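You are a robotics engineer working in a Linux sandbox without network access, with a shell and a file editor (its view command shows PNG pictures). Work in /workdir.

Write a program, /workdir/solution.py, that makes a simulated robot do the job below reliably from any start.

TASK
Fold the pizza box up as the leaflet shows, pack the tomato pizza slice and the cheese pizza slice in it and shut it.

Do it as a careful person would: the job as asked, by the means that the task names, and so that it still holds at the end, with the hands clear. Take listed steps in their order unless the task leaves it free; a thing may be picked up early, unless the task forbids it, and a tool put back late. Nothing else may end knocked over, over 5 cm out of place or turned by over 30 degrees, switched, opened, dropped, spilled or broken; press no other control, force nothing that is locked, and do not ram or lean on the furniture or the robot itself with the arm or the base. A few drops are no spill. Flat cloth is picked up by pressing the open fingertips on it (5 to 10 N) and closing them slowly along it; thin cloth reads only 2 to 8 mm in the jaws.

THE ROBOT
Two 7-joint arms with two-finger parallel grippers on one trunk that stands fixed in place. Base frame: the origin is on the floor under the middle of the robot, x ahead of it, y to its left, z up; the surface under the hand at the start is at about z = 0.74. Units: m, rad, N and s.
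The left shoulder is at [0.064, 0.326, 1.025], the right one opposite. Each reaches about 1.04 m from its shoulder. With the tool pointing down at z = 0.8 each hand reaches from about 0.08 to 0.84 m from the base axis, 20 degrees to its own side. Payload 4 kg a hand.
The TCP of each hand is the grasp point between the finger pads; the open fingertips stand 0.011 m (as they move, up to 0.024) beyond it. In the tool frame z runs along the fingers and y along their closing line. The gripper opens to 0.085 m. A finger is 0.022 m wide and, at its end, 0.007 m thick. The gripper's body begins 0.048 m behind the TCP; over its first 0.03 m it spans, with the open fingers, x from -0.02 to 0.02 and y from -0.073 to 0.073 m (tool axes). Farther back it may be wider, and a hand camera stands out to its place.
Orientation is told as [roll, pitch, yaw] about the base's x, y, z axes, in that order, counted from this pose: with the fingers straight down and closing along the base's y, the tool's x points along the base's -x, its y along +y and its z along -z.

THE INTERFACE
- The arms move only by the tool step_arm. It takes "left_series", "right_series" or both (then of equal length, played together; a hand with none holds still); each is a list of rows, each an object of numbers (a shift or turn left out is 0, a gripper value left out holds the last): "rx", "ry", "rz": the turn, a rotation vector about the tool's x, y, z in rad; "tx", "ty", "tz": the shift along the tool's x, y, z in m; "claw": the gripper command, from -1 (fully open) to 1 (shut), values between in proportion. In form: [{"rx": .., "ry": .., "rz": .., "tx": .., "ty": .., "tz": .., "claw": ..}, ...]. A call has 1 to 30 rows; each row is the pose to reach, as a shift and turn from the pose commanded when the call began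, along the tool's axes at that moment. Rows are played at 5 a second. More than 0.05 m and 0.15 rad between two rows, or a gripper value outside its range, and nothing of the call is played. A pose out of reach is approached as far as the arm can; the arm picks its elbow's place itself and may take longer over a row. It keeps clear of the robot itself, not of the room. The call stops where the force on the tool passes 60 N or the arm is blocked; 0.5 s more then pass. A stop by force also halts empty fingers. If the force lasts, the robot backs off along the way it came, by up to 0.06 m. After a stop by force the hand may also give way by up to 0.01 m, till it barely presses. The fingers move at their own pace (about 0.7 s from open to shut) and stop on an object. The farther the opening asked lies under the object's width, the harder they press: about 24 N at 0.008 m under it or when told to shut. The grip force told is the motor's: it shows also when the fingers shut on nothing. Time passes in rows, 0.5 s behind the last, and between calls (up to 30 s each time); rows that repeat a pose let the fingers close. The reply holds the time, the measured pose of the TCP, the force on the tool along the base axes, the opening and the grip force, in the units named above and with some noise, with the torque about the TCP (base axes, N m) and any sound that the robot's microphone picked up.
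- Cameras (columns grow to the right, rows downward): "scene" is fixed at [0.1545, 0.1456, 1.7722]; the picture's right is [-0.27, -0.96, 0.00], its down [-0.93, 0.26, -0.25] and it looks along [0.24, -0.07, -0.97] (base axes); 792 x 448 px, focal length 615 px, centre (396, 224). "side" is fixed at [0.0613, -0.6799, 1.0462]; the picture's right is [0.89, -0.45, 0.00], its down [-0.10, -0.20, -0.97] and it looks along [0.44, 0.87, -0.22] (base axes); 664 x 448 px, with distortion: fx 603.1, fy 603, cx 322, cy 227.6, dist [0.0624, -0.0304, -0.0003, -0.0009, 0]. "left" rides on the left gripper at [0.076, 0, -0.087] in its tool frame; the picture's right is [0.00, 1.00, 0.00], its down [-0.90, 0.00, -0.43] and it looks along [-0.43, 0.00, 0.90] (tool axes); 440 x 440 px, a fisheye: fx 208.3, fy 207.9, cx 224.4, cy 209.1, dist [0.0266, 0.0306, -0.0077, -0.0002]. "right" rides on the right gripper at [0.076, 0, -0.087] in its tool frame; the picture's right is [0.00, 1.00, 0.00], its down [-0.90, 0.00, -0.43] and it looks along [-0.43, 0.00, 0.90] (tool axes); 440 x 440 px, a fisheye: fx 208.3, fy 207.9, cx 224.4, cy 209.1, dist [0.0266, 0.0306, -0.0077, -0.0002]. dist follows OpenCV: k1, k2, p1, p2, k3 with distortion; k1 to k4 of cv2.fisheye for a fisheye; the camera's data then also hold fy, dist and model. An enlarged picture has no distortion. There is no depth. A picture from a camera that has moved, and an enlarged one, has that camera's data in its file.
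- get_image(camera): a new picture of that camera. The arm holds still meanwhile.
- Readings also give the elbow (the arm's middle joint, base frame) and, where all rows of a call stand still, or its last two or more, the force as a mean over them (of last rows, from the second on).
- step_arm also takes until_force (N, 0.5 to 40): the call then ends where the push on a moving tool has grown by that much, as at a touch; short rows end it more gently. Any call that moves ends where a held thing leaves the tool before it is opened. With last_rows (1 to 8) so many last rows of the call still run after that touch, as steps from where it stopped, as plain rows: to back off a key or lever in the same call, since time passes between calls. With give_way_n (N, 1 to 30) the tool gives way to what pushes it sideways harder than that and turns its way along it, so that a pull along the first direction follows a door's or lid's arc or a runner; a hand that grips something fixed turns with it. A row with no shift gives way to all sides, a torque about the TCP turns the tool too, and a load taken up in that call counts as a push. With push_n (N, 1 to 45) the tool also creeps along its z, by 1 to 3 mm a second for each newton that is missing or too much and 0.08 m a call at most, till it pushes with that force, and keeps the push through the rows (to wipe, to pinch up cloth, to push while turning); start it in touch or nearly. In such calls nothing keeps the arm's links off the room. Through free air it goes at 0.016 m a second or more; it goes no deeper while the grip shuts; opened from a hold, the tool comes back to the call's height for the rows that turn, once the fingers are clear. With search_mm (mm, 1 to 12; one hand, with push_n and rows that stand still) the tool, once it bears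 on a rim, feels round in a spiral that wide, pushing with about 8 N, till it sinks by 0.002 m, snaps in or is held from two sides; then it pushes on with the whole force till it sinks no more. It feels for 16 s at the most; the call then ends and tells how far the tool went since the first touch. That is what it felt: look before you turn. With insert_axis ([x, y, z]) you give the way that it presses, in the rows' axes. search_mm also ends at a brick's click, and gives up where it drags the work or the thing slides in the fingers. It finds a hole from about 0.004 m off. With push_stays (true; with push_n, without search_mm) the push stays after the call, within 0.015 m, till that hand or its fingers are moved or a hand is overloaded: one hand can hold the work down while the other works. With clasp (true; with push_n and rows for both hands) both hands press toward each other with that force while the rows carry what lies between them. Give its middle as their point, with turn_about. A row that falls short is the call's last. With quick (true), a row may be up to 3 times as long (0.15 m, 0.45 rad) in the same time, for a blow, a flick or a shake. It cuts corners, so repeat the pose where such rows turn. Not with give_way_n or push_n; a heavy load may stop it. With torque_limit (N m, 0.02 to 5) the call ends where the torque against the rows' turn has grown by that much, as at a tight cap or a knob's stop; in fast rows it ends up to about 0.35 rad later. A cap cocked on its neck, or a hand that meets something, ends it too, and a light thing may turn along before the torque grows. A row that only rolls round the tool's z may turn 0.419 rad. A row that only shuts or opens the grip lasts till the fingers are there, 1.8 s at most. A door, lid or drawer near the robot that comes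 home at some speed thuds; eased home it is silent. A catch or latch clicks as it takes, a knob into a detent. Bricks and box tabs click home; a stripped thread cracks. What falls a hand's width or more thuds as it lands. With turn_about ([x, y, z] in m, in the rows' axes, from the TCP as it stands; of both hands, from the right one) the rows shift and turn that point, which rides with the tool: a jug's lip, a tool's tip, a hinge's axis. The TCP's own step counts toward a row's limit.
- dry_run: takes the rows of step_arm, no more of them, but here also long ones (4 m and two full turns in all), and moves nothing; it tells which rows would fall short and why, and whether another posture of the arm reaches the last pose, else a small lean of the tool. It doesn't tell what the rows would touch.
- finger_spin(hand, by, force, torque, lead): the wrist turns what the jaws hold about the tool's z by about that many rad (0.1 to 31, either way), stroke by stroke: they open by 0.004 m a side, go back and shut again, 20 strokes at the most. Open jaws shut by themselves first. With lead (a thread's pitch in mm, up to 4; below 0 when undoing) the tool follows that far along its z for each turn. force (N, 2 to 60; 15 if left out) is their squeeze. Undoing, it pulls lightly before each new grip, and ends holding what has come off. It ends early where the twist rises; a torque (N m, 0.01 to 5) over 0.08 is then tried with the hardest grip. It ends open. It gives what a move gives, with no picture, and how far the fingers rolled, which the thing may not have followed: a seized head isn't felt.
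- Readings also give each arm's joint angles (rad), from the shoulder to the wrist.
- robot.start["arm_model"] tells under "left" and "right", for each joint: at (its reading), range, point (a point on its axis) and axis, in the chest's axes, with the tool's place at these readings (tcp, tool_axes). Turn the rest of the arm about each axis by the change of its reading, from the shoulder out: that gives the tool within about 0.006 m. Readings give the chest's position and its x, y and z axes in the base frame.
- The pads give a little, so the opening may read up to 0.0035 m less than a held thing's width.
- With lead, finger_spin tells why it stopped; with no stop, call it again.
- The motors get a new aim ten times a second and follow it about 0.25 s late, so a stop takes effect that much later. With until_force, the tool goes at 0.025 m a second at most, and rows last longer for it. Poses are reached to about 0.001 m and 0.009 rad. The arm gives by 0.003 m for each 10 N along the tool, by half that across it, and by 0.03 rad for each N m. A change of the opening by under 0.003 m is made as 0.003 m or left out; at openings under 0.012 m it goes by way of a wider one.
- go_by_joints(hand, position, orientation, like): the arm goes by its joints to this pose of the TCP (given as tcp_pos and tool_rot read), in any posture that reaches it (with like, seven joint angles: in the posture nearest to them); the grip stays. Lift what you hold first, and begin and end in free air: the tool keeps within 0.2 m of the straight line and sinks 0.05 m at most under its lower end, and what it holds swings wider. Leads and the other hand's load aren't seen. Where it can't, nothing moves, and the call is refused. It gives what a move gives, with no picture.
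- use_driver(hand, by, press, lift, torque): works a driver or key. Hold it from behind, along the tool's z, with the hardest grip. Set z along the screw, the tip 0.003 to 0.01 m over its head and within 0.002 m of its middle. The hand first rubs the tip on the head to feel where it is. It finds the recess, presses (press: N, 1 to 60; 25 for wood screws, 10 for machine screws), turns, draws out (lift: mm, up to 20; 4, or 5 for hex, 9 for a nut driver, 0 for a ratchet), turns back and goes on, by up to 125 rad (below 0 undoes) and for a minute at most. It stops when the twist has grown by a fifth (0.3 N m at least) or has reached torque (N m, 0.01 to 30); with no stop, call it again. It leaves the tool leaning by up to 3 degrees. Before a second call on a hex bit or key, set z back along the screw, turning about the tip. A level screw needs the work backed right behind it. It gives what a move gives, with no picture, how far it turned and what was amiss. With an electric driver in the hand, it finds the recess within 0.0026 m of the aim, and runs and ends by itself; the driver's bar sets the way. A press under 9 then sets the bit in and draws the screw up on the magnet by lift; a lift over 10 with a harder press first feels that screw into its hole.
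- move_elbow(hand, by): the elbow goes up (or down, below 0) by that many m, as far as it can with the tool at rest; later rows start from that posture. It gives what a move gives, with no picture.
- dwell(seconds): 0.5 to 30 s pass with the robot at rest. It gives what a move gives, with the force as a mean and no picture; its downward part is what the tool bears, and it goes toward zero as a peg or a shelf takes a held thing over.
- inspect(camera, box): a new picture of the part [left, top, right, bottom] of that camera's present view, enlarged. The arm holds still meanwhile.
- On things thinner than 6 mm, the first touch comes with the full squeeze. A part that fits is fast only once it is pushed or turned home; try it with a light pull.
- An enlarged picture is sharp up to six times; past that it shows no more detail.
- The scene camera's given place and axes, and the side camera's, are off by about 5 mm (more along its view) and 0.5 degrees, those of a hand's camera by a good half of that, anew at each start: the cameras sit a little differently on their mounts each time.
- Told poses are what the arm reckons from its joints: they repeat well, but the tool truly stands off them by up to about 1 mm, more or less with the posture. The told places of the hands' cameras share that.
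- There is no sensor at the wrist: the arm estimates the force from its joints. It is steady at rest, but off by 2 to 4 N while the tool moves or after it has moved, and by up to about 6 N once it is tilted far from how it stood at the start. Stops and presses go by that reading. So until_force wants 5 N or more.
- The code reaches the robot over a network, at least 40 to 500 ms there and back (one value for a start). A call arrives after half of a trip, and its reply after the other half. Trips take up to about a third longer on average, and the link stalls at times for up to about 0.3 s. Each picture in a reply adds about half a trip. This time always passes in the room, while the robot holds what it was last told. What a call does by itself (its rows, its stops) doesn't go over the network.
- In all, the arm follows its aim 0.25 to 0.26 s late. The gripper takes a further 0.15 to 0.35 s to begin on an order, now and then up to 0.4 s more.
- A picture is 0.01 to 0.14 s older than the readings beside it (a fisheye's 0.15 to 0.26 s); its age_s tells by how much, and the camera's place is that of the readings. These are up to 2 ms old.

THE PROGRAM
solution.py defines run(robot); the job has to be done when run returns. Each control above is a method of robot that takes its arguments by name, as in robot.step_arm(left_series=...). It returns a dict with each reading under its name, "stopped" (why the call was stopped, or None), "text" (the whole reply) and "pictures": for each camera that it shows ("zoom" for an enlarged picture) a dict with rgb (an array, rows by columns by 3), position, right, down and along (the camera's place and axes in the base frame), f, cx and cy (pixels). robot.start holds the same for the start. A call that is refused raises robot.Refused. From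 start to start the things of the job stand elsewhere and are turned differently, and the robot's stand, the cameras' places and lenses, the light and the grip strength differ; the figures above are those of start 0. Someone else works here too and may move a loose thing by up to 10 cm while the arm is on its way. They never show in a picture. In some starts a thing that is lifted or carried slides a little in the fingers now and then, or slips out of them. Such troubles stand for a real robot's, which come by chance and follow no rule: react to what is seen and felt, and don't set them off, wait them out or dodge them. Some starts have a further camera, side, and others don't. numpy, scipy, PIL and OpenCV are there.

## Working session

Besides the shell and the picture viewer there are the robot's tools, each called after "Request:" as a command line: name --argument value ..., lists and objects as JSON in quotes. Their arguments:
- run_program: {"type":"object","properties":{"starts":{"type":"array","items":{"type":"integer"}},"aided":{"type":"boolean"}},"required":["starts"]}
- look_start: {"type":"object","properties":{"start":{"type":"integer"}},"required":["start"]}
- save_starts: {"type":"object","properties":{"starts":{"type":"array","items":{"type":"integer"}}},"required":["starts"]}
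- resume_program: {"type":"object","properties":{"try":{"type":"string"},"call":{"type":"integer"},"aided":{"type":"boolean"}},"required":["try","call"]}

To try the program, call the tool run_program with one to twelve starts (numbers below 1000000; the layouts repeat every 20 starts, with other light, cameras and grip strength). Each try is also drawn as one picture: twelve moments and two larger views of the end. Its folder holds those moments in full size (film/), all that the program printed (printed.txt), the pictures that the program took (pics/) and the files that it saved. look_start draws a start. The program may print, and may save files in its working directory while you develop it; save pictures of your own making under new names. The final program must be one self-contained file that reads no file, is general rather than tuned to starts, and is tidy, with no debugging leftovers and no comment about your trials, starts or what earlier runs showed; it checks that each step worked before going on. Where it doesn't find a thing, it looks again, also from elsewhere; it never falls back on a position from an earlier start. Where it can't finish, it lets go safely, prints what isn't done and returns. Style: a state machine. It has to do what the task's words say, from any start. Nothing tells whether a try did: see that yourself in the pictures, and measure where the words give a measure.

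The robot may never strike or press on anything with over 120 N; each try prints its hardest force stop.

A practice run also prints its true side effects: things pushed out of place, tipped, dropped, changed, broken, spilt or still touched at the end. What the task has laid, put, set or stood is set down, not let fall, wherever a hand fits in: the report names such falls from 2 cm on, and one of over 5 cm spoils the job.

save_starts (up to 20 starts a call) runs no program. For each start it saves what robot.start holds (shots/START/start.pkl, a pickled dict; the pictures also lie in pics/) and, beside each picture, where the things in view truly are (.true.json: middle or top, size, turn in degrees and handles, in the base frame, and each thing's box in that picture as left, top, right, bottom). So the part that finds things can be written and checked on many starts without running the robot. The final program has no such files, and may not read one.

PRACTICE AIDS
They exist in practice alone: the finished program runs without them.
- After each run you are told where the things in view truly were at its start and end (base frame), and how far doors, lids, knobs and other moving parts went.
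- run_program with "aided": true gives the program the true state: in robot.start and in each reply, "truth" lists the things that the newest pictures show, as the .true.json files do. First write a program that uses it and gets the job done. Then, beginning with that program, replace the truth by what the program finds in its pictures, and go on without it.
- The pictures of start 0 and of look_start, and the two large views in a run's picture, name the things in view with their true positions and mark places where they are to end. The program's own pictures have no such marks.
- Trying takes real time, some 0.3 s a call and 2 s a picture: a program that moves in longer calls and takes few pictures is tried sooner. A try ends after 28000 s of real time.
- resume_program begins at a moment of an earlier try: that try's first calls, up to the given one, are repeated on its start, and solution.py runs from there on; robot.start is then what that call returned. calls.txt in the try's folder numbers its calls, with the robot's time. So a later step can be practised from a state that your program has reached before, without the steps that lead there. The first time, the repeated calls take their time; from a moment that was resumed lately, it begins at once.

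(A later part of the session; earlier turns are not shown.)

```bash
cd /workdir && cat p/4_states.py p/d_dev.py p/t_b.py; cat runs/044_start5/printed.txt
```

```text
# ---------------------------------------------------------------- the state machine

class State(Enum):
    FIND = 'finding the blank'
    PLACE = 'sliding the blank to where there is room'
    FAR_SIDE = 'folding up the far side wall'
    NEAR_SIDE = 'folding up the near side wall'
    FRONT_EARS = 'folding in the front ears'
    BACK_EARS = 'folding in the back ears'
    FRONT = 'rolling the front wall over and locking it'
    BACK = 'folding up the back wall'
    FAR_WING = "folding the lid's far wing"
    NEAR_WING = "folding the lid's near wing"
    FLAP = "folding the lid's flap"
    PACK = 'packing the two slices'
    SHUT = 'shutting the lid'


Step = namedtuple('Step', 'act done guesses tries', defaults=((), 3))


def steps(job):
    """For each state its action, the check that it has worked and the ways in which the box may then be folded."""
    def fold(act, name, least):
        return Step(act, lambda: job.box.folds[name] > least, [{name: angle} for angle in (0, 40, 75, 110)])

    return {
        State.FIND: Step(job.calibrate, lambda: job.calibrated),
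        State.PLACE: Step(job.drag_blank, job.blank_has_room),
        State.FAR_SIDE: fold(lambda: job.fold_side('far'), 'far side', 82),
        State.NEAR_SIDE: fold(lambda: job.fold_side('near'), 'near side', 82),
        State.FRONT_EARS: Step(lambda: job.fold_ears('front'), lambda: not job.open_ears('front')),
        State.BACK_EARS: Step(lambda: job.fold_ears('back'), lambda: not job.open_ears('back')),
        State.FRONT: Step(job.fold_front, lambda: job.box.folds['front wall'] > 80 and job.rig.clicks >= 2,
                          [dict.fromkeys(FRONT, angle) for angle in (0, 30, 55, 90)]),
        State.BACK: Step(job.fold_back, lambda: job.box.folds['back wall'] > 20, [{'back wall': 0}, {'back wall': 30}]),
        State.FAR_WING: fold(lambda: job.fold_lid_panel('far wing'), 'far wing', 90),
        State.NEAR_WING: fold(lambda: job.fold_lid_panel('near wing'), 'near wing', 90),
        State.FLAP: fold(lambda: job.fold_lid_panel('flap'), 'flap', 45),
        State.PACK: Step(job.pack_slice, lambda: len(job.packed()) >= 2, tries=6),
        State.SHUT: Step(job.shut, lambda: job.box.folds['lid'] > 84,
                         [{'back wall': 90, 'lid': 90}, {'back wall': 60, 'lid': 50}, {'back wall': 30, 'lid': 0}], 1),
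    }


def attempt(job, state, step):
    """Act once and look at what has come of it."""
    try:
        step.act()
    except Trouble as trouble:
        print(f'Trouble while {state.value}: {trouble}')
        job.let_go()
    if job.calibrated:
        job.look(step.guesses)


def run(robot):
    job = Job(robot)
    table, waiting, tries = steps(job), list(State), 0
    try:
        while waiting:
            state, step = waiting[0], table[waiting[0]]
            if step.done():
                waiting, tries = waiting[1:], 0
            elif tries < step.tries:
                tries += 1
                attempt(job, state, step)
            else:
                raise Trouble(f'{state.value} did not work in {tries} tries')
        job.park()
        print('The box is folded, packed and shut.')
    except Trouble as trouble:
        print(f'Giving up: {trouble}. Not done: ' + '; '.join(state.value for state in waiting) + '.')
        with suppress(Trouble):
            job.let_go()


# ================================================================ development overlay
import time as _time
np.set_printoptions(precision=1, suppress=True, linewidth=200)
TRUE = {'far side': 'right side', 'near side': 'left side', 'far front ear': 'right front ear', 'near front ear': 'left front ear',
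        'far back ear': 'right back ear', 'near back ear': 'left back ear', 'far wing': 'right lid wing', 'near wing': 'left lid wing', 'flap': 'lid flap'}
SHORT = dict(zip(NAMES[1:], 'fw top in bw lid flap fS fFE fBE fW nS nFE nBE nW'.split()))
T = {}
def show(folds): return ' '.join(f'{SHORT[n]}={v:.0f}' for n, v in folds.items() if abs(v) > 0.6)
def truth_box(old):
    if 'pizza box' not in T: return old
    c = np.array(T['pizza box']['centre']) * 1000; yaw = T['pizza box']['yaw']
    folds = {n: T['pizza box ' + TRUE.get(n, n)]['now'] for n in NAMES[1:] if 'pizza box ' + TRUE.get(n, n) in T}
    ax = [np.array(T[k]['axis']) for k in ('pizza box back wall',) if k in T]
    yaw = (yaw - old.yaw + 90) % 180 - 90 + old.yaw
    return Box(c[0], c[1], yaw, old.folds | folds)
PIC = [0]
def _view(self, camera):
    r = self.rig.robot.get_image(camera=camera)
    if self.rig.reply['time'] != PIC[0]: T.clear()
    PIC[0] = self.rig.reply['time']
    for e in r.get('truth', []): T[e['name']] = e
    if 'truth' in r:
        import json
        b = truth_box(self.box)
        with open('views.jsonl', 'a') as f: f.write(json.dumps(dict(camera=camera, position=list(map(float, r['pictures'][camera]['position'])), tag=TAG[0], pose=b.pose.tolist(), folds=b.folds, truth=r['truth'], guess=[self.box.pose.tolist(), self.box.folds], mount=self.mounts[camera].tolist())) + '\n')
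    return View(r['pictures'][camera], self.mounts[camera])
Job.view = _view
TAG = ['']
def tell(job, tag, cams=()):
    if cams: T.clear()
    for c in cams: job.view(c)
    b = truth_box(job.box)
    print(f'[{job.rig.reply["time"]:.0f}s] {tag}: true', b.pose, 'tilt', T.get('pizza box', {}).get('tilt'), 'est-true', job.box.pose - b.pose, show(b.folds), 'clicks', job.rig.clicks)
    return b
def hull(aim):
    w = aim.opening / 2; L = tip_length(aim.opening); k = 45 + 28 * aim.opening / 85
    return [((-11, -w - 12.5, L - 37), (11, w + 12.5, L)), ((-20, -k, -48), (20, k, L - 37)), ((-38, -38, -200), (38, 38, -48)), ((38, -20, -107), (96, 20, -70))]
def gap(a, b):
    best = 1e9
    for lo, hi in hull(a):
        g = np.stack(np.meshgrid(*[np.linspace(l, h, int((h - l) / 12) + 2) for l, h in zip(lo, hi)]), -1).reshape(-1, 3)
        p = (g @ a.axes.T + a.point - b.point) @ b.axes
        for lo2, hi2 in hull(b): best = min(best, np.linalg.norm(np.maximum(np.maximum(lo2 - p, p - hi2), 0), axis=1).min())
    return best
_send = Rig.send
def send(self, rows, **options):
    stopped = _send(self, rows, **options)
    if stopped: print('   STOP', TAG[0], stopped[:150])
    return stopped
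Rig.send = send
_press = Job.press
def press(self, hand, aim, force):
    f0 = hand.read('wrist_force'); _press(self, hand, aim, force)
    print('   press', hand.name, f'depth {(aim.point - hand.aim.point)[2]:.1f}', 'F', hand.read('wrist_force') - f0, 'give', hand.give)
Job.press = press
_measure = measure
def measure(box, views, guesses=()):
    b, share = _measure(box, views, guesses)
    t = truth_box(b)
    if len(views) == 1: print(f'   glance {share:.2f}', b.pose - box.pose, 'true-est', t.pose - box.pose)
    else: print(f'[{JOB[0].rig.reply["time"]:.0f}s] {TAG[0]} {share:.2f} at', b.pose, 'err', b.pose - t.pose, '| true', show(t.folds), '| off', show({n: b.folds[n] - t.folds[n] for n in t.folds if abs(b.folds[n] - t.folds[n]) > 3 and 'ear' not in n.split()}), 'clicks', JOB[0].rig.clicks)
    return b, share
_attempt = attempt; JOB = [None]
def attempt(job, state, step):
    TAG[0] = state.name; JOB[0] = job; _attempt(job, state, step)
    if state.name == 'FIND': print('   mounts', *job.mounts.values())
    if state.name == 'PLACE':
        room = Room(job.overhead, job.box); best = room.best_place(TRAY_WORK, tray_awkwardness)
        print('   best', best, room.cost(best, TRAY_WORK, tray_awkwardness), 'now', room.cost(job.box.pose, TRAY_WORK, tray_awkwardness))
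    if 'EARS' in state.name: print('   ears', [ear_angle(job.views, job.box, n) for n in NAMES if 'ear' in n.split()])
    if state.name == 'PACK':
        print('   packed', [(job.box.local(s.frame.origin)[:2], s.frame.yaw, round(float(s.merit), 2)) for s in job.packed()], [(n[0], job.box.local(np.array(e['centre']) * 1000), e['yaw'], e['tilt']) for n, e in T.items() if 'slice' in n])
    if state.name == 'SHUT':
        b = job.box
        job.rig.move({job.left: [b.tips((0, 150, 90), tool(90), 85)], job.right: [b.tips((0, -120, 90), tool(-90), 85)]}, rest=1); job.view('left'); job.view('right')
        job.rig.move({job.left: [b.tips((-80, 20, 90), tool(180), 85)], job.right: [b.tips((100, -120, 150), tool(-45), 85)]}, rest=1); job.view('left'); job.view('right')
        job.hover()
_loose = loose_slices
def loose_slices(*a):
    r = _loose(*a)
    print('   loose', [(s.frame.origin[:2], s.frame.yaw, round(float(s.merit), 2)) for s in r], [(n[0], e['centre'], e['yaw'], e['tilt']) for n, e in T.items() if 'slice' in n]); return r
_grasp = Job.grasp_slice
def grasp(self, frame):
    _grasp(self, frame); print('   grasp', self.right.opening, self.right.read('gripper_force'))
Job.grasp_slice = grasp
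_call = Rig.call
def call(self, name, **a):
    r = _call(self, name, **a)
    if self.reply.get('heard'): print('   heard', TAG[0], self.reply['heard'])
    return r
Rig.call = call

def resumed(robot, pose, folds, mounts=None, clicks=0):
    job = Job(robot); JOB[0] = job; job.box = Box(*pose, folds); job.calibrated = True; job.rig.clicks = clicks
    for m, v in zip(job.mounts.values(), mounts or ()): m[:] = v
    return job
def trace(job, cams=('scene',), zoom=None):
    """log every move"""
    _move = Rig.move
    def move(self, ways, **k):
        r = _move(self, ways, **k); b = job.box
        for c in cams: job.view(c)
        t = truth_box(b); s = f'{self.reply["time"]:.0f}s'
        for h in self.hands:
            tip = b.local(h.point + h.axes[:, 2] * tip_length(h.opening))
            s += f' {h.name[0].upper() if h in ways else h.name[0]} {tip} w{h.opening:.0f} g{h.give @ b.axes} F{(h.read("wrist_force") @ b.axes).round()}'
        print(s, '|', b.local(t.origin)[:2], show({n: v for n, v in t.folds.items() if abs(v - b.folds[n]) > 2.5}))
        return r
    Rig.move = move
TRAYF = {'far side': 88, 'near side': 88, 'far front ear': 87, 'near front ear': 87, 'far back ear': 87, 'near back ear': 87}
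def run(robot):
    job = resumed(robot, (421.7, 188.9, -0.5), TRAYF)
    _r = job.raise_front
    def r(): _r(); trace(job, ('left',))
    job.raise_front = r
    try: job.fold_front()
    except Trouble as e: print('TROUBLE', e)
   glance 0.67 [-1.3 -1.3 -0.4] true-est [-0.7  1.1  0.5]
   press left depth 12.9 F [-5.8  2.6 31.9] give [ 0.3 -0.9 12.2]
421s l [ 1.3 67.4  2.3] w0 g[ 1.2 -0.6 12.2] F[-4.  3. 31.] R [ -31.  -204.6   78.7] w50 g[-1.   0.5  0.7] F[-1. -1.  1.] | [0.3 2.1] fw=36 top=10 in=16
429s l [ 1.6 67.3  2.2] w0 g[ 1.5 -0.7 12.1] F[-4.  2. 31.] R [-30.5 -71.7  38.7] w42 g[-0.5  1.3  2.6] F[-0. -1.  5.] | [0.3 1.1] fw=90 top=77 in=39 fFE=91 nFE=91
432s l [ 1.6 67.2  2.2] w0 g[ 1.5 -0.8 12.1] F[-4.  2. 31.] R [-30.2 -69.7   3.7] w37 g[-0.3  2.1  3.5] F[ 0. -1.  7.] | [0.3 1.1] fw=89 top=97 in=50 fFE=90 nFE=90
434s l [ 1.7 66.8  2.2] w0 g[ 1.6 -1.1 12.1] F[-4.  2. 31.] R [-30.5 -70.1   3.8] w36 g[-0.5  2.4 -1.3] F[ 2.  3. -2.] | [0.3 1.1] fw=88 top=96 in=51
436s l [ 1.7 66.5  2.4] w0 g[ 1.6 -1.4 12.3] F[-3.  1. 30.] R [-30.3 -74.5   4.6] w27 g[-0.3  0.4 -0.4] F[-3.  2.  1.] | [1.3 1.1] fw=89 top=97 in=62
438s l [ 2.  66.2  2.4] w0 g[ 1.8 -1.7 12.3] F[-3.  0. 31.] R [-29.4 -76.6   5.8] w24 g[0.5 2.2 0.5] F[-1.  5. -3.] | [1.3 0.1] fw=89 top=88 in=74
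441s l [ 1.9 65.9  2.4] w0 g[ 1.7 -2.  12.3] F[-3. -0. 30.] R [-29.2 -83.8   6.8] w9 g[ 0.7 -0.6  2.2] F[-1. -1.  2.] | [1.3 0.1] fw=90 top=72 in=108 fFE=90 nFE=90
443s l [ 1.9 65.9  2.4] w0 g[ 1.7 -2.  12.3] F[-3. -0. 30.] R [-29.9 -82.    5.3] w13 g[ 0.1 -0.1  0.3] F[-0. -3.  0.] | [1.3 0.1] fw=90 top=78 in=101 fFE=90 nFE=90
446s L [ 54.9 -82.2  80.2] w0 g[-0.1 -1.3  0.2] F[-1. -1. -0.] r [-29.8 -81.4   5.1] w12 g[0.2 0.4 0.1] F[-1. -2. -1.] | [1.3 2.1] fw=90 top=78 in=100 fFE=90 nFE=90
448s L [ 54.6 -82.   56.2] w0 g[-0.4 -1.1  0.2] F[ 0. -1. -0.] r [-29.8 -81.4   5.1] w12 g[0.2 0.4 0.1] F[-1. -2. -1.] | [1.3 2.1] fw=90 top=78 in=100 fFE=90 nFE=90
   heard  click, click
451s L [ 55.4 -79.8  52. ] w0 g[ 0.1 -3.7 16.1] F[-5. -1. 30.] r [-30.2 -81.6   5.4] w12 g[-0.2  0.3  0.4] F[-1. -2. -1.] | [1.3 2.1] fw=90 top=94 in=86 fFE=90 nFE=90
453s l [ 55.6 -80.3  52. ] w0 g[ 0.3 -4.2 16.1] F[-4. -1. 30.] R [-30.3 -82.1   5.5] w10 g[-0.5  1.1  0.9] F[-2.  2.  2.] | [1.3 2.1] fw=90 top=95 in=86 fFE=90 nFE=90
454s L [ 55.9 -80.3  51.9] w0 g[ 0.5 -4.2 22. ] F[-5.  1. 40.] r [-30.2 -82.2   5.5] w10 g[-0.4  0.9  0.9] F[-1.  2.  2.] | [1.3 2.1] fw=90 top=95 in=86 fFE=90 nFE=90
457s L [ 54.7 -80.9 100.9] w0 g[-0.4 -1.   0.9] F[ 1. -1. -2.] r [-29.6 -83.2   5.6] w9 g[0.2 0.  1. ] F[-1. -1.  2.] | [2.3 0.1] fw=90 top=95 in=86 fFE=90 nFE=90
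460s l [ 54.8 -80.8 100.5] w0 g[-0.3 -0.9  0.5] F[ 1. -1. -2.] R [-29.7 -82.9   6.6] w30 g[0.2 0.2 0.5] F[-1.  1.  1.] | [2.3 0.1] fw=89 top=93 in=86 fFE=90 nFE=90
463s l [ 54.7 -80.8 100.5] w0 g[-0.4 -0.9  0.5] F[ 1. -1. -2.] R [ -30.8 -124.9  115.5] w50 g[-0.9  0.2  0.4] F[-1.  1. -0.] | [2.3 0.1] fw=89 top=93 in=86 fFE=90 nFE=90
464s l [ 54.8 -80.8 100.5] w0 g[-0.3 -0.9  0.5] F[ 1. -1. -2.] R [ -99.4 -149.7  130.7] w50 g[0.5 0.3 0.6] F[ 1.  0. -1.] | [2.3 0.1] fw=89 top=93 in=86 fFE=90 nFE=90
465s L [ 54.8 -80.8 101.4] w0 g[-0.3 -0.9  0.6] F[ 0. -1. -1.] r [ -99.6 -149.3  130.4] w50 g[0.4 0.8 0.3] F[ 1.  0. -1.] | [2.3 0.1] top=93 in=86 fFE=90 nFE=90
467s L [ -0.5 -82.8  80.6] w0 g[-0.5 -0.8  0.6] F[-1. -0.  1.] r [-100.5 -149.2  130. ] w50 g[-0.5  0.9 -0.1] F[ 0. -0. -1.] | [2.3 0.1] top=93 in=86 fFE=90 nFE=90
470s L [  0.1 -83.1  56.1] w0 g[ 0.2 -1.1  0.1] F[ 0. -1. -1.] r [-100.4 -149.3  130.1] w50 g[-0.4  0.8  0. ] F[ 0. -0. -1.] | [2.3 0.1] top=93 in=86 fFE=90 nFE=90
473s L [ -0.2 -84.6  49.6] w0 g[-0.3 -4.5 16.6] F[-5.  2. 34.] r [-100.8 -149.3  130.2] w50 g[-0.8  0.8  0.1] F[ 0. -0. -0.] | [2.3 0.1] top=95 in=84 fFE=90 nFE=90
475s L [ -0.9 -83.3 101.1] w0 g[-0.9 -1.2  1.1] F[-1. -1. -1.] r [-100.4 -149.3  130.1] w50 g[-0.4  0.8  0. ] F[ 0. -0. -0.] | [2.3 0.1] top=95 in=84 fFE=90 nFE=90
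477s L [ 29.1  98.6 160.4] w0 g[-0.9 -1.2  0.4] F[ 0. -1. -0.] r [-100.4 -149.2  130.2] w50 g[-0.4  0.9  0.1] F[-0.  0. -0.] | [2.3 0.1] top=95 in=84 fFE=90 nFE=90
```

```bash
cd /workdir && cut -c1-260 runs/042_start2/printed.txt; nproc; free -g
```

```text
[48s] FIND 0.93 at [502.5 109.  -18.9] err [ 0.5 -2.   0.1] | true  | off  clicks 0
   mounts [ 4.   1.3  1.9 -0.1  0.2 -0.1  1.6  0.7  0. ] [-1.   0.3  2.7  0.  -0.  -0.3 -1.6 -0.7 -0. ] [ 0.4  0.5 -3.  -0.   0.2  0.2 -0.  -0.   0. ]
   glance 0.56 [-0.1 -0.1 -0.1] true-est [-0.5  2.  -0.1]
   press left depth 8.0 F [-3.2  1.1 12.2] give [-0.   0.1  6.8]
   glance 0.56 [-0.6  0.6  0. ] true-est [-0.5  2.  -0.1]
   press right depth 5.7 F [-1.7 -3.  11.8] give [-0.3 -0.2  6. ]
[84s] PLACE 0.97 at [483.6 111.2 -10.2] err [ 0.6 -1.8 -0.2] | true  | off  clicks 0
   best [470. 110.   0.] 0.7468049363237723 now 1.5239884862459774
   glance 0.55 [-0.2  0.5 -0. ] true-est [-0.6  1.8  0.2]
   press right depth 16.5 F [-5.2 -8.1 29.2] give [-0.   0.5 16.5]
Trouble while folding up the far side wall: the edge of a panel did not come off the table
[129s] FAR_SIDE 0.96 at [481.6 115.1 -10. ] err [-0.4 -1.9 -0. ] | true fS=26 | off  clicks 0
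   glance 0.54 [-0.3  0.4  0. ] true-est [0.4 1.9 0. ]
   press right depth 16.6 F [-6.9 -8.  30.7] give [-0.3  0.6 16.6]
[171s] FAR_SIDE 0.97 at [481.9 116.   -9.8] err [-0.1 -2.   0.2] | true fS=87 fFE=-13 fBE=-13 | off  clicks 0
   glance 0.62 [-0. -0. -0.] true-est [ 0.1  2.  -0.2]
   press left depth 17.1 F [-8.5  4.7 29.6] give [-0.1 -0.2 15.7]
Trouble while folding up the near side wall: the edge of a panel did not come off the table
[215s] NEAR_SIDE 0.98 at [484.6 114.   -9.4] err [ 0.6 -2.  -0.4] | true fS=87 fFE=-13 fBE=-13 nS=6 | off  clicks 0
   glance 0.65 [ 0.  -0.5 -0.1] true-est [-0.6  2.   0.4]
   press left depth 15.7 F [-8.3  4.  28.8] give [-0.1  0.6 14.3]
[265s] NEAR_SIDE 0.95 at [488.2 112.4  -9.3] err [ 0.2 -1.6 -0.3] | true fS=87 fFE=-13 fBE=-13 nS=88 nFE=-17 nBE=-17 | off  clicks 0
   glance 0.68 [ 0.3 -0.6  0. ] true-est [-0.2  1.6  0.3]
   press left depth 13.6 F [-2.2  3.1 22.3] give [ 0.9 -0.2 11.7]
   STOP FRONT_EARS stopped in row 3 (left hand): the held thing left the tool; the commanded pose is now the measured one
[338s] FRONT_EARS 0.97 at [487.6 111.4  -9.8] err [ 0.6 -1.6  0.2] | true fS=88 fFE=86 fBE=-13 nS=88 nFE=86 nBE=-17 | off  clicks 0
   ears [np.int64(86), np.int64(-16), np.int64(84), np.int64(-18)]
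   glance 0.49 [-0.2  1.   0. ] true-est [-0.6  1.6 -0.2]
   press right depth 13.9 F [-3.1 -6.5 22.2] give [ 0.4  0.3 13.6]
   STOP BACK_EARS stopped in row 3 (right hand): the held thing left the tool; the commanded pose is now the measured one
[416s] BACK_EARS 0.98 at [488.  113.6  -9.6] err [ 0.  -1.4  0.4] | true fS=88 fFE=86 fBE=89 nS=89 nFE=86 nBE=87 | off  clicks 0
   ears [np.int64(86), np.int64(86), np.int64(86), np.int64(88)]
   glance 0.84 [ 0.  -0.3  0.1] true-est [-0.   1.4 -0.4]
   press left depth 15.5 F [-6.2  3.5 30.5] give [-0.2 -0.1 14.7]
   heard FRONT click, click
[502s] FRONT 0.98 at [489.5 113.4  -9.4] err [ 0.5 -0.6 -0.4] | true fw=89 top=93 in=86 fS=90 fFE=90 fBE=89 nS=90 nFE=90 nBE=87 | off top=-28 in=-31 clicks 2
   glance 0.85 [-1.5  0.2 -0.2] true-est [-0.5  0.6  0.4]
[554s] BACK 0.79 at [444.5  93.9  -4. ] err [ 0.5 -1.1 -0. ] | true fw=89 top=91 in=88 bw=34 lid=-1 fS=90 fFE=90 fBE=88 nS=90 nFE=90 nBE=87 | off top=-26 in=-33 clicks 2
   glance 0.59 [ 0.4 -0.2  0.3] true-est [-0.5  1.1  0. ]
   press right depth 17.0 F [ -4.2 -11.   26.6] give [ 0.7 -0.3 19.8]
[616s] FAR_WING 0.79 at [443.5  96.6  -4. ] err [ 0.5 -1.4 -0. ] | true fw=89 top=91 in=88 bw=31 lid=-1 fS=90 fFE=90 fBE=88 fW=95 nS=90 nFE=90 nBE=86 | off top=-26 in=-33 clicks 2
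   glance 0.45 [0.1 1.2 0.1] true-est [-0.5  1.4  0. ]
   press left depth 11.2 F [-7.9  1.  29.4] give [-1.  -0.3 13.1]
[676s] NEAR_WING 0.74 at [448.1  96.   -3.7] err [ 0.1 -1.   0.3] | true fw=89 top=91 in=88 bw=31 lid=-1 fS=90 fFE=90 fBE=88 fW=95 nS=90 nFE=90 nBE=86 nW=99 | off top=-25 in=-33 clicks 2
   glance 0.42 [-0.9  0.4  0.1] true-est [-0.1  1.  -0.3]
   press right depth 18.2 F [ -7.  -11.9  27.3] give [ 0.4  0.7 20.9]
[740s] FLAP 0.70 at [449.2  97.2  -3.7] err [ 0.2 -0.8 -0.7] | true fw=89 top=91 in=88 bw=30 lid=-1 flap=65 fS=90 fFE=90 fBE=88 fW=95 nS=90 nFE=90 nBE=86 nW=99 | off top=-25 in=-34 clicks 2
   loose [(array([ 402.5, -208.5]), 7, 0.89), (array([ 489.5, -193.5]), 7, 0.86)] [('t', [0.402, -0.206, 0.757], 8.0, 0), ('c', [0.489, -0.194, 0.757], 8.0, 0)]
   loose [(array([ 401.5, -206.5]), 7, 0.94), (array([ 488.5, -194.5]), 7, 0.86)] [('t', [0.402, -0.206, 0.757], 8.0, 0), ('c', [0.489, -0.194, 0.757], 8.0, 0)]
   loose [(array([ 402., -206.]), 7, 0.93), (array([ 489., -194.]), 7, 0.71)] [('t', [0.402, -0.206, 0.757], 8.0, 0), ('c', [0.489, -0.194, 0.757], 8.0, 0)]
   STOP PACK stopped in row 3 (right hand): the held thing left the tool; the commanded pose is now the measured one
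   STOP PACK stopped in row 3 (right hand): the held thing left the tool; the commanded pose is now the measured one
   grasp 47.6 1.8
   glance 0.79 [-0.3 -0.9 -0. ] true-est [-0.2  0.8  0.7]
[784s] PACK 0.69 at [449.   97.6  -3.6] err [ 0.  -0.4 -0.6] | true fw=89 top=91 in=88 bw=30 lid=-1 flap=65 fS=90 fFE=90 fBE=88 fW=95 nS=90 nFE=90 nBE=86 nW=99 | off top=-25 in=-34 clicks 2
   packed [(array([34.3,  3.6]), -2, 0.49)] [('t', array([33.9,  2.5, 12. ]), -4.0, 0), ('c', array([  58. , -288.6,   17. ]), 8.0, 0)]
   loose [(array([ 489.5, -193.5]), 7, 0.85)] [('t', [0.483, 0.098, 0.752], -4.0, 0), ('c', [0.489, -0.194, 0.757], 8.0, 0)]
   loose [(array([ 488.5, -194.5]), 7, 0.93)] [('t', [0.483, 0.098, 0.752], -4.0, 0), ('c', [0.489, -0.194, 0.757], 8.0, 0)]
   loose [(array([ 489., -194.]), 7, 0.93)] [('t', [0.483, 0.098, 0.752], -4.0, 0), ('c', [0.489, -0.194, 0.757], 8.0, 0)]
   STOP PACK stopped in row 5 (right hand): the held thing left the tool; the commanded pose is now the measured one
   grasp 44.0 3.3
   glance 0.80 [-0.2 -1.7 -0.1] true-est [-0.   0.4  0.6]
[829s] PACK 0.72 at [448.3  97.4  -3.7] err [ 0.3 -0.6  0.3] | true fw=89 top=91 in=88 bw=30 lid=-1 flap=65 fS=90 fFE=90 fBE=88 fW=95 nS=90 nFE=90 nBE=86 nW=99 | off top=-24 in=-34 clicks 2
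   packed [(array([-37.8,   3.6]), -5, 0.73), (array([34.3,  3.7]), -5, 0.54)] [('t', array([34.6,  2.8, 12. ]), -4.0, 0), ('c', array([-36.5,   2.2,  12. ]), -3.0, 0)]
   glance 0.34 [-1.1  1.7  1.3] true-est [-0.3  0.6 -0.3]
   press right depth 5.0 F [-2.9 -4.4 18.8] give [0.2 1.3 9.1]
[886s] SHUT 0.93 at [448.6  92.4  -3.6] err [ 0.6 -0.6 -0.6] | true fw=89 top=91 in=88 bw=87 lid=93 flap=87 fS=92 fFE=90 fBE=89 fW=95 nS=92 nFE=90 nBE=89 nW=99 | off top=-24 in=-34 flap=3 fW=-5 nW=-9 clicks 2
The box is folded, packed and shut.
2
               total        used        free      shared  buff/cache   available
Mem:               3           0           3           0           0           3
Swap:              0           0           0
```

View /workdir/start0/pics/000_scene.png

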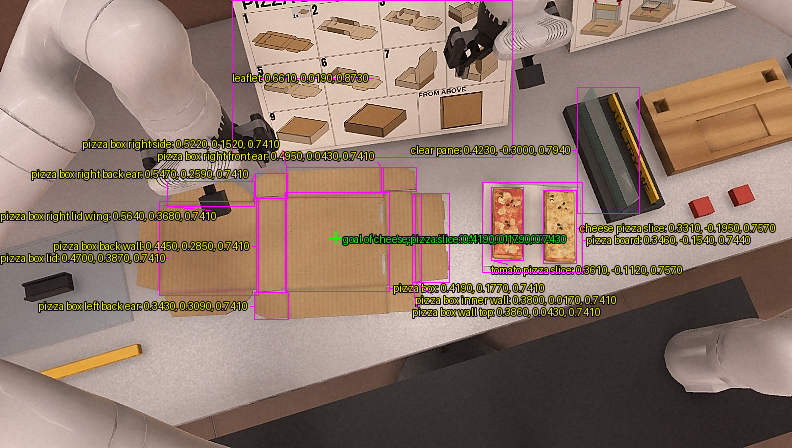

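```bash
cd /workdir && grep -h "heard" runs/04[1-4]*/printed.txt runs/03*/printed.txt | sort | uniq -c | sort -rn | head; cat w/dev.py; cat w/fake.py | head -80
```

```text
      2    heard FRONT click, click
      1 ['heard: click, click']
      1    heard  click, click
      1    EXTRA {'heard': 'click, click'}
import sys,json,glob,re,numpy as np,cv2,os
ns={}
for f in sys.argv[0:0] or ['1_motion','2_sight','3_job']: exec(compile(open(f'/workdir/p/{f}.py').read(),f,'exec'),ns)
globals().update(ns)
np.set_printoptions(precision=2,suppress=True,linewidth=200)
def pic(p):
    c=json.load(open(p.replace('.png','.json'))); c['rgb']=cv2.imread(p)[:,:,::-1].copy(); return c
def survey(s):
    d=f'/workdir/runs/040_start{s}'
    if not os.path.exists(d): d=glob.glob(f'/workdir/runs/041_start{s}')[0]
    m=re.search(r'\[\s*([\d.]+)\s+([\d.]+)\s+740\.\s*\] (\S+)',open(d+'/printed.txt').read())
    F=Frame(*map(float,m.groups()))
    g=lambda c:[pic(p) for p in sorted(glob.glob(f'{d}/pics/*_{c}.png'))[1:]]
    return F,g('scene')[0],g('left'),g('right')
def run_views(d):
    """looks of a run: list of (tag, true box, guess, {camera: View}, truth)"""
    pics=[pic(p) for p in sorted(glob.glob(d+'/pics/*.png')) if not os.path.basename(p).startswith('000') and 'zoom' not in p]
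    out=[]
    for l,p in zip(open(d+'/views.jsonl'),pics):
        e=json.loads(l); assert np.allclose(e['position'],p['position'],atol=2e-3)
        if not out or out[-1]['tag']!=e['tag'] or e['camera'] in out[-1]['views']: out.append(dict(tag=e['tag'],views={},truth={},guess=Box(*e['guess'][0],e['guess'][1])))
        out[-1]['views'][e['camera']]=View(p,np.array(e['mount'])); out[-1]['true']=Box(*e['pose'],e['folds']); out[-1]['truth'].update({t['name']:t for t in e['truth']})
    return out
# offline dry run of solution.py's motions: gripper-gripper clearance and reach
import sys,pickle
src=open('/workdir/solution.py').read(); exec(src)
from dev import survey
import lay
ns2={}; exec(open('/workdir/w/lib.py').read(),ns2)
S=pickle.load(open('/workdir/shots/1/start.pkl','rb'))
K={n:ns2['Kin'](S['arm_model'][n],np.array(S['chest position']),S['chest axes']) for n in('left','right')}
Q={}; worst={}
class R: start=S
def fsend(self,rows,**o):
    for i in range(len(next(iter(rows.values())))):
        for h,a in rows.items():
            h.aim=a[i]
            if h.name in Q and IK:
                Q[h.name],e=K[h.name].ik(a[i].point/1000,a[i].axes,Q[h.name],n=25,margin=.02)
                if e>.002: worst[TAG[0]+' IK '+h.name]=min(worst.get(TAG[0]+' IK '+h.name,(0,)),(-round(e*1000),job.box.local(a[i].point).round().tolist(),Q[h.name].round(2).tolist()))
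        if np.linalg.norm(self.left.aim.point-self.right.aim.point)<300 and not IK:
            g=gap(self.left.aim,self.right.aim)
            worst[TAG[0]]=min(worst.get(TAG[0],(1e9,)),(round(g),job.box.local(self.left.aim.point).round().tolist(),job.box.local(self.right.aim.point).round().tolist()))
Rig.send=fsend; Rig.call=lambda *a,**k:None
def swing(self,h,aim,like): h.aim=aim; Q[h.name]=np.array(like)
Rig.swing=swing
Hand.give=property(lambda s:np.zeros(3))
def lift(self,hand,finger,width,out,*on):
    try: _lift(self,hand,finger,width,out,*on)
    except Trouble: pass
_lift=Job.lift_edge; Job.lift_edge=lift; Job.press=_press; Job.glance=lambda *a:None
Job.open_ears=lambda *a:['near','far']; Job.packed=lambda s:[]
_read=Hand.read; Hand.read=lambda s,k: 2 if k=='gripper_force' else _read(s,k)
Job.grasp_slice=_grasp
IK=len(sys.argv)>2
for s in eval(sys.argv[1]):
    F,sc,Ls,Rs=survey(s); job=Job(R); worst.clear(); Q.clear()
    job.view=lambda c:View(sc,np.zeros(9))
    TAG[0]='survey'; job.survey(True); b=job.box; job.survey=lambda **k:job.park(); fit=lambda *a,**k:(b,1); job.calibrate(); exec(src[src.index('def fit('):src.index('def measure(')])
    def st(tag,f,*a): TAG[0]=tag; f(*a); job.hover()
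    st('drag',job.drag_blank)
    for side in ('far', 'near'): st(side + ' side', job.fold_side, side)
    for end in ('front', 'back'): st(end + ' ears', job.fold_ears, end)
    st('front', job.fold_front); st('back', job.fold_back)
    for name in ('far wing', 'near wing', 'flap'): st(name, job.fold_lid_panel, name)
    for k in ('tomato','cheese'):
        e=lay.things(s)[k+' pizza slice']; fr=Frame(*np.array(e['centre'][:2])*1000,(e['yaw']+110)%180-110)
        job.find_slice=lambda n:(job.park(),fr)[1]; loose_slices=lambda *a:[Slice(fr,1,0)]
        st(k,job.pack_slice)
    st('shut',job.shut)
    for k,v in worst.items():
        if not IK or 'IK' in k: print(s,k,v)
```

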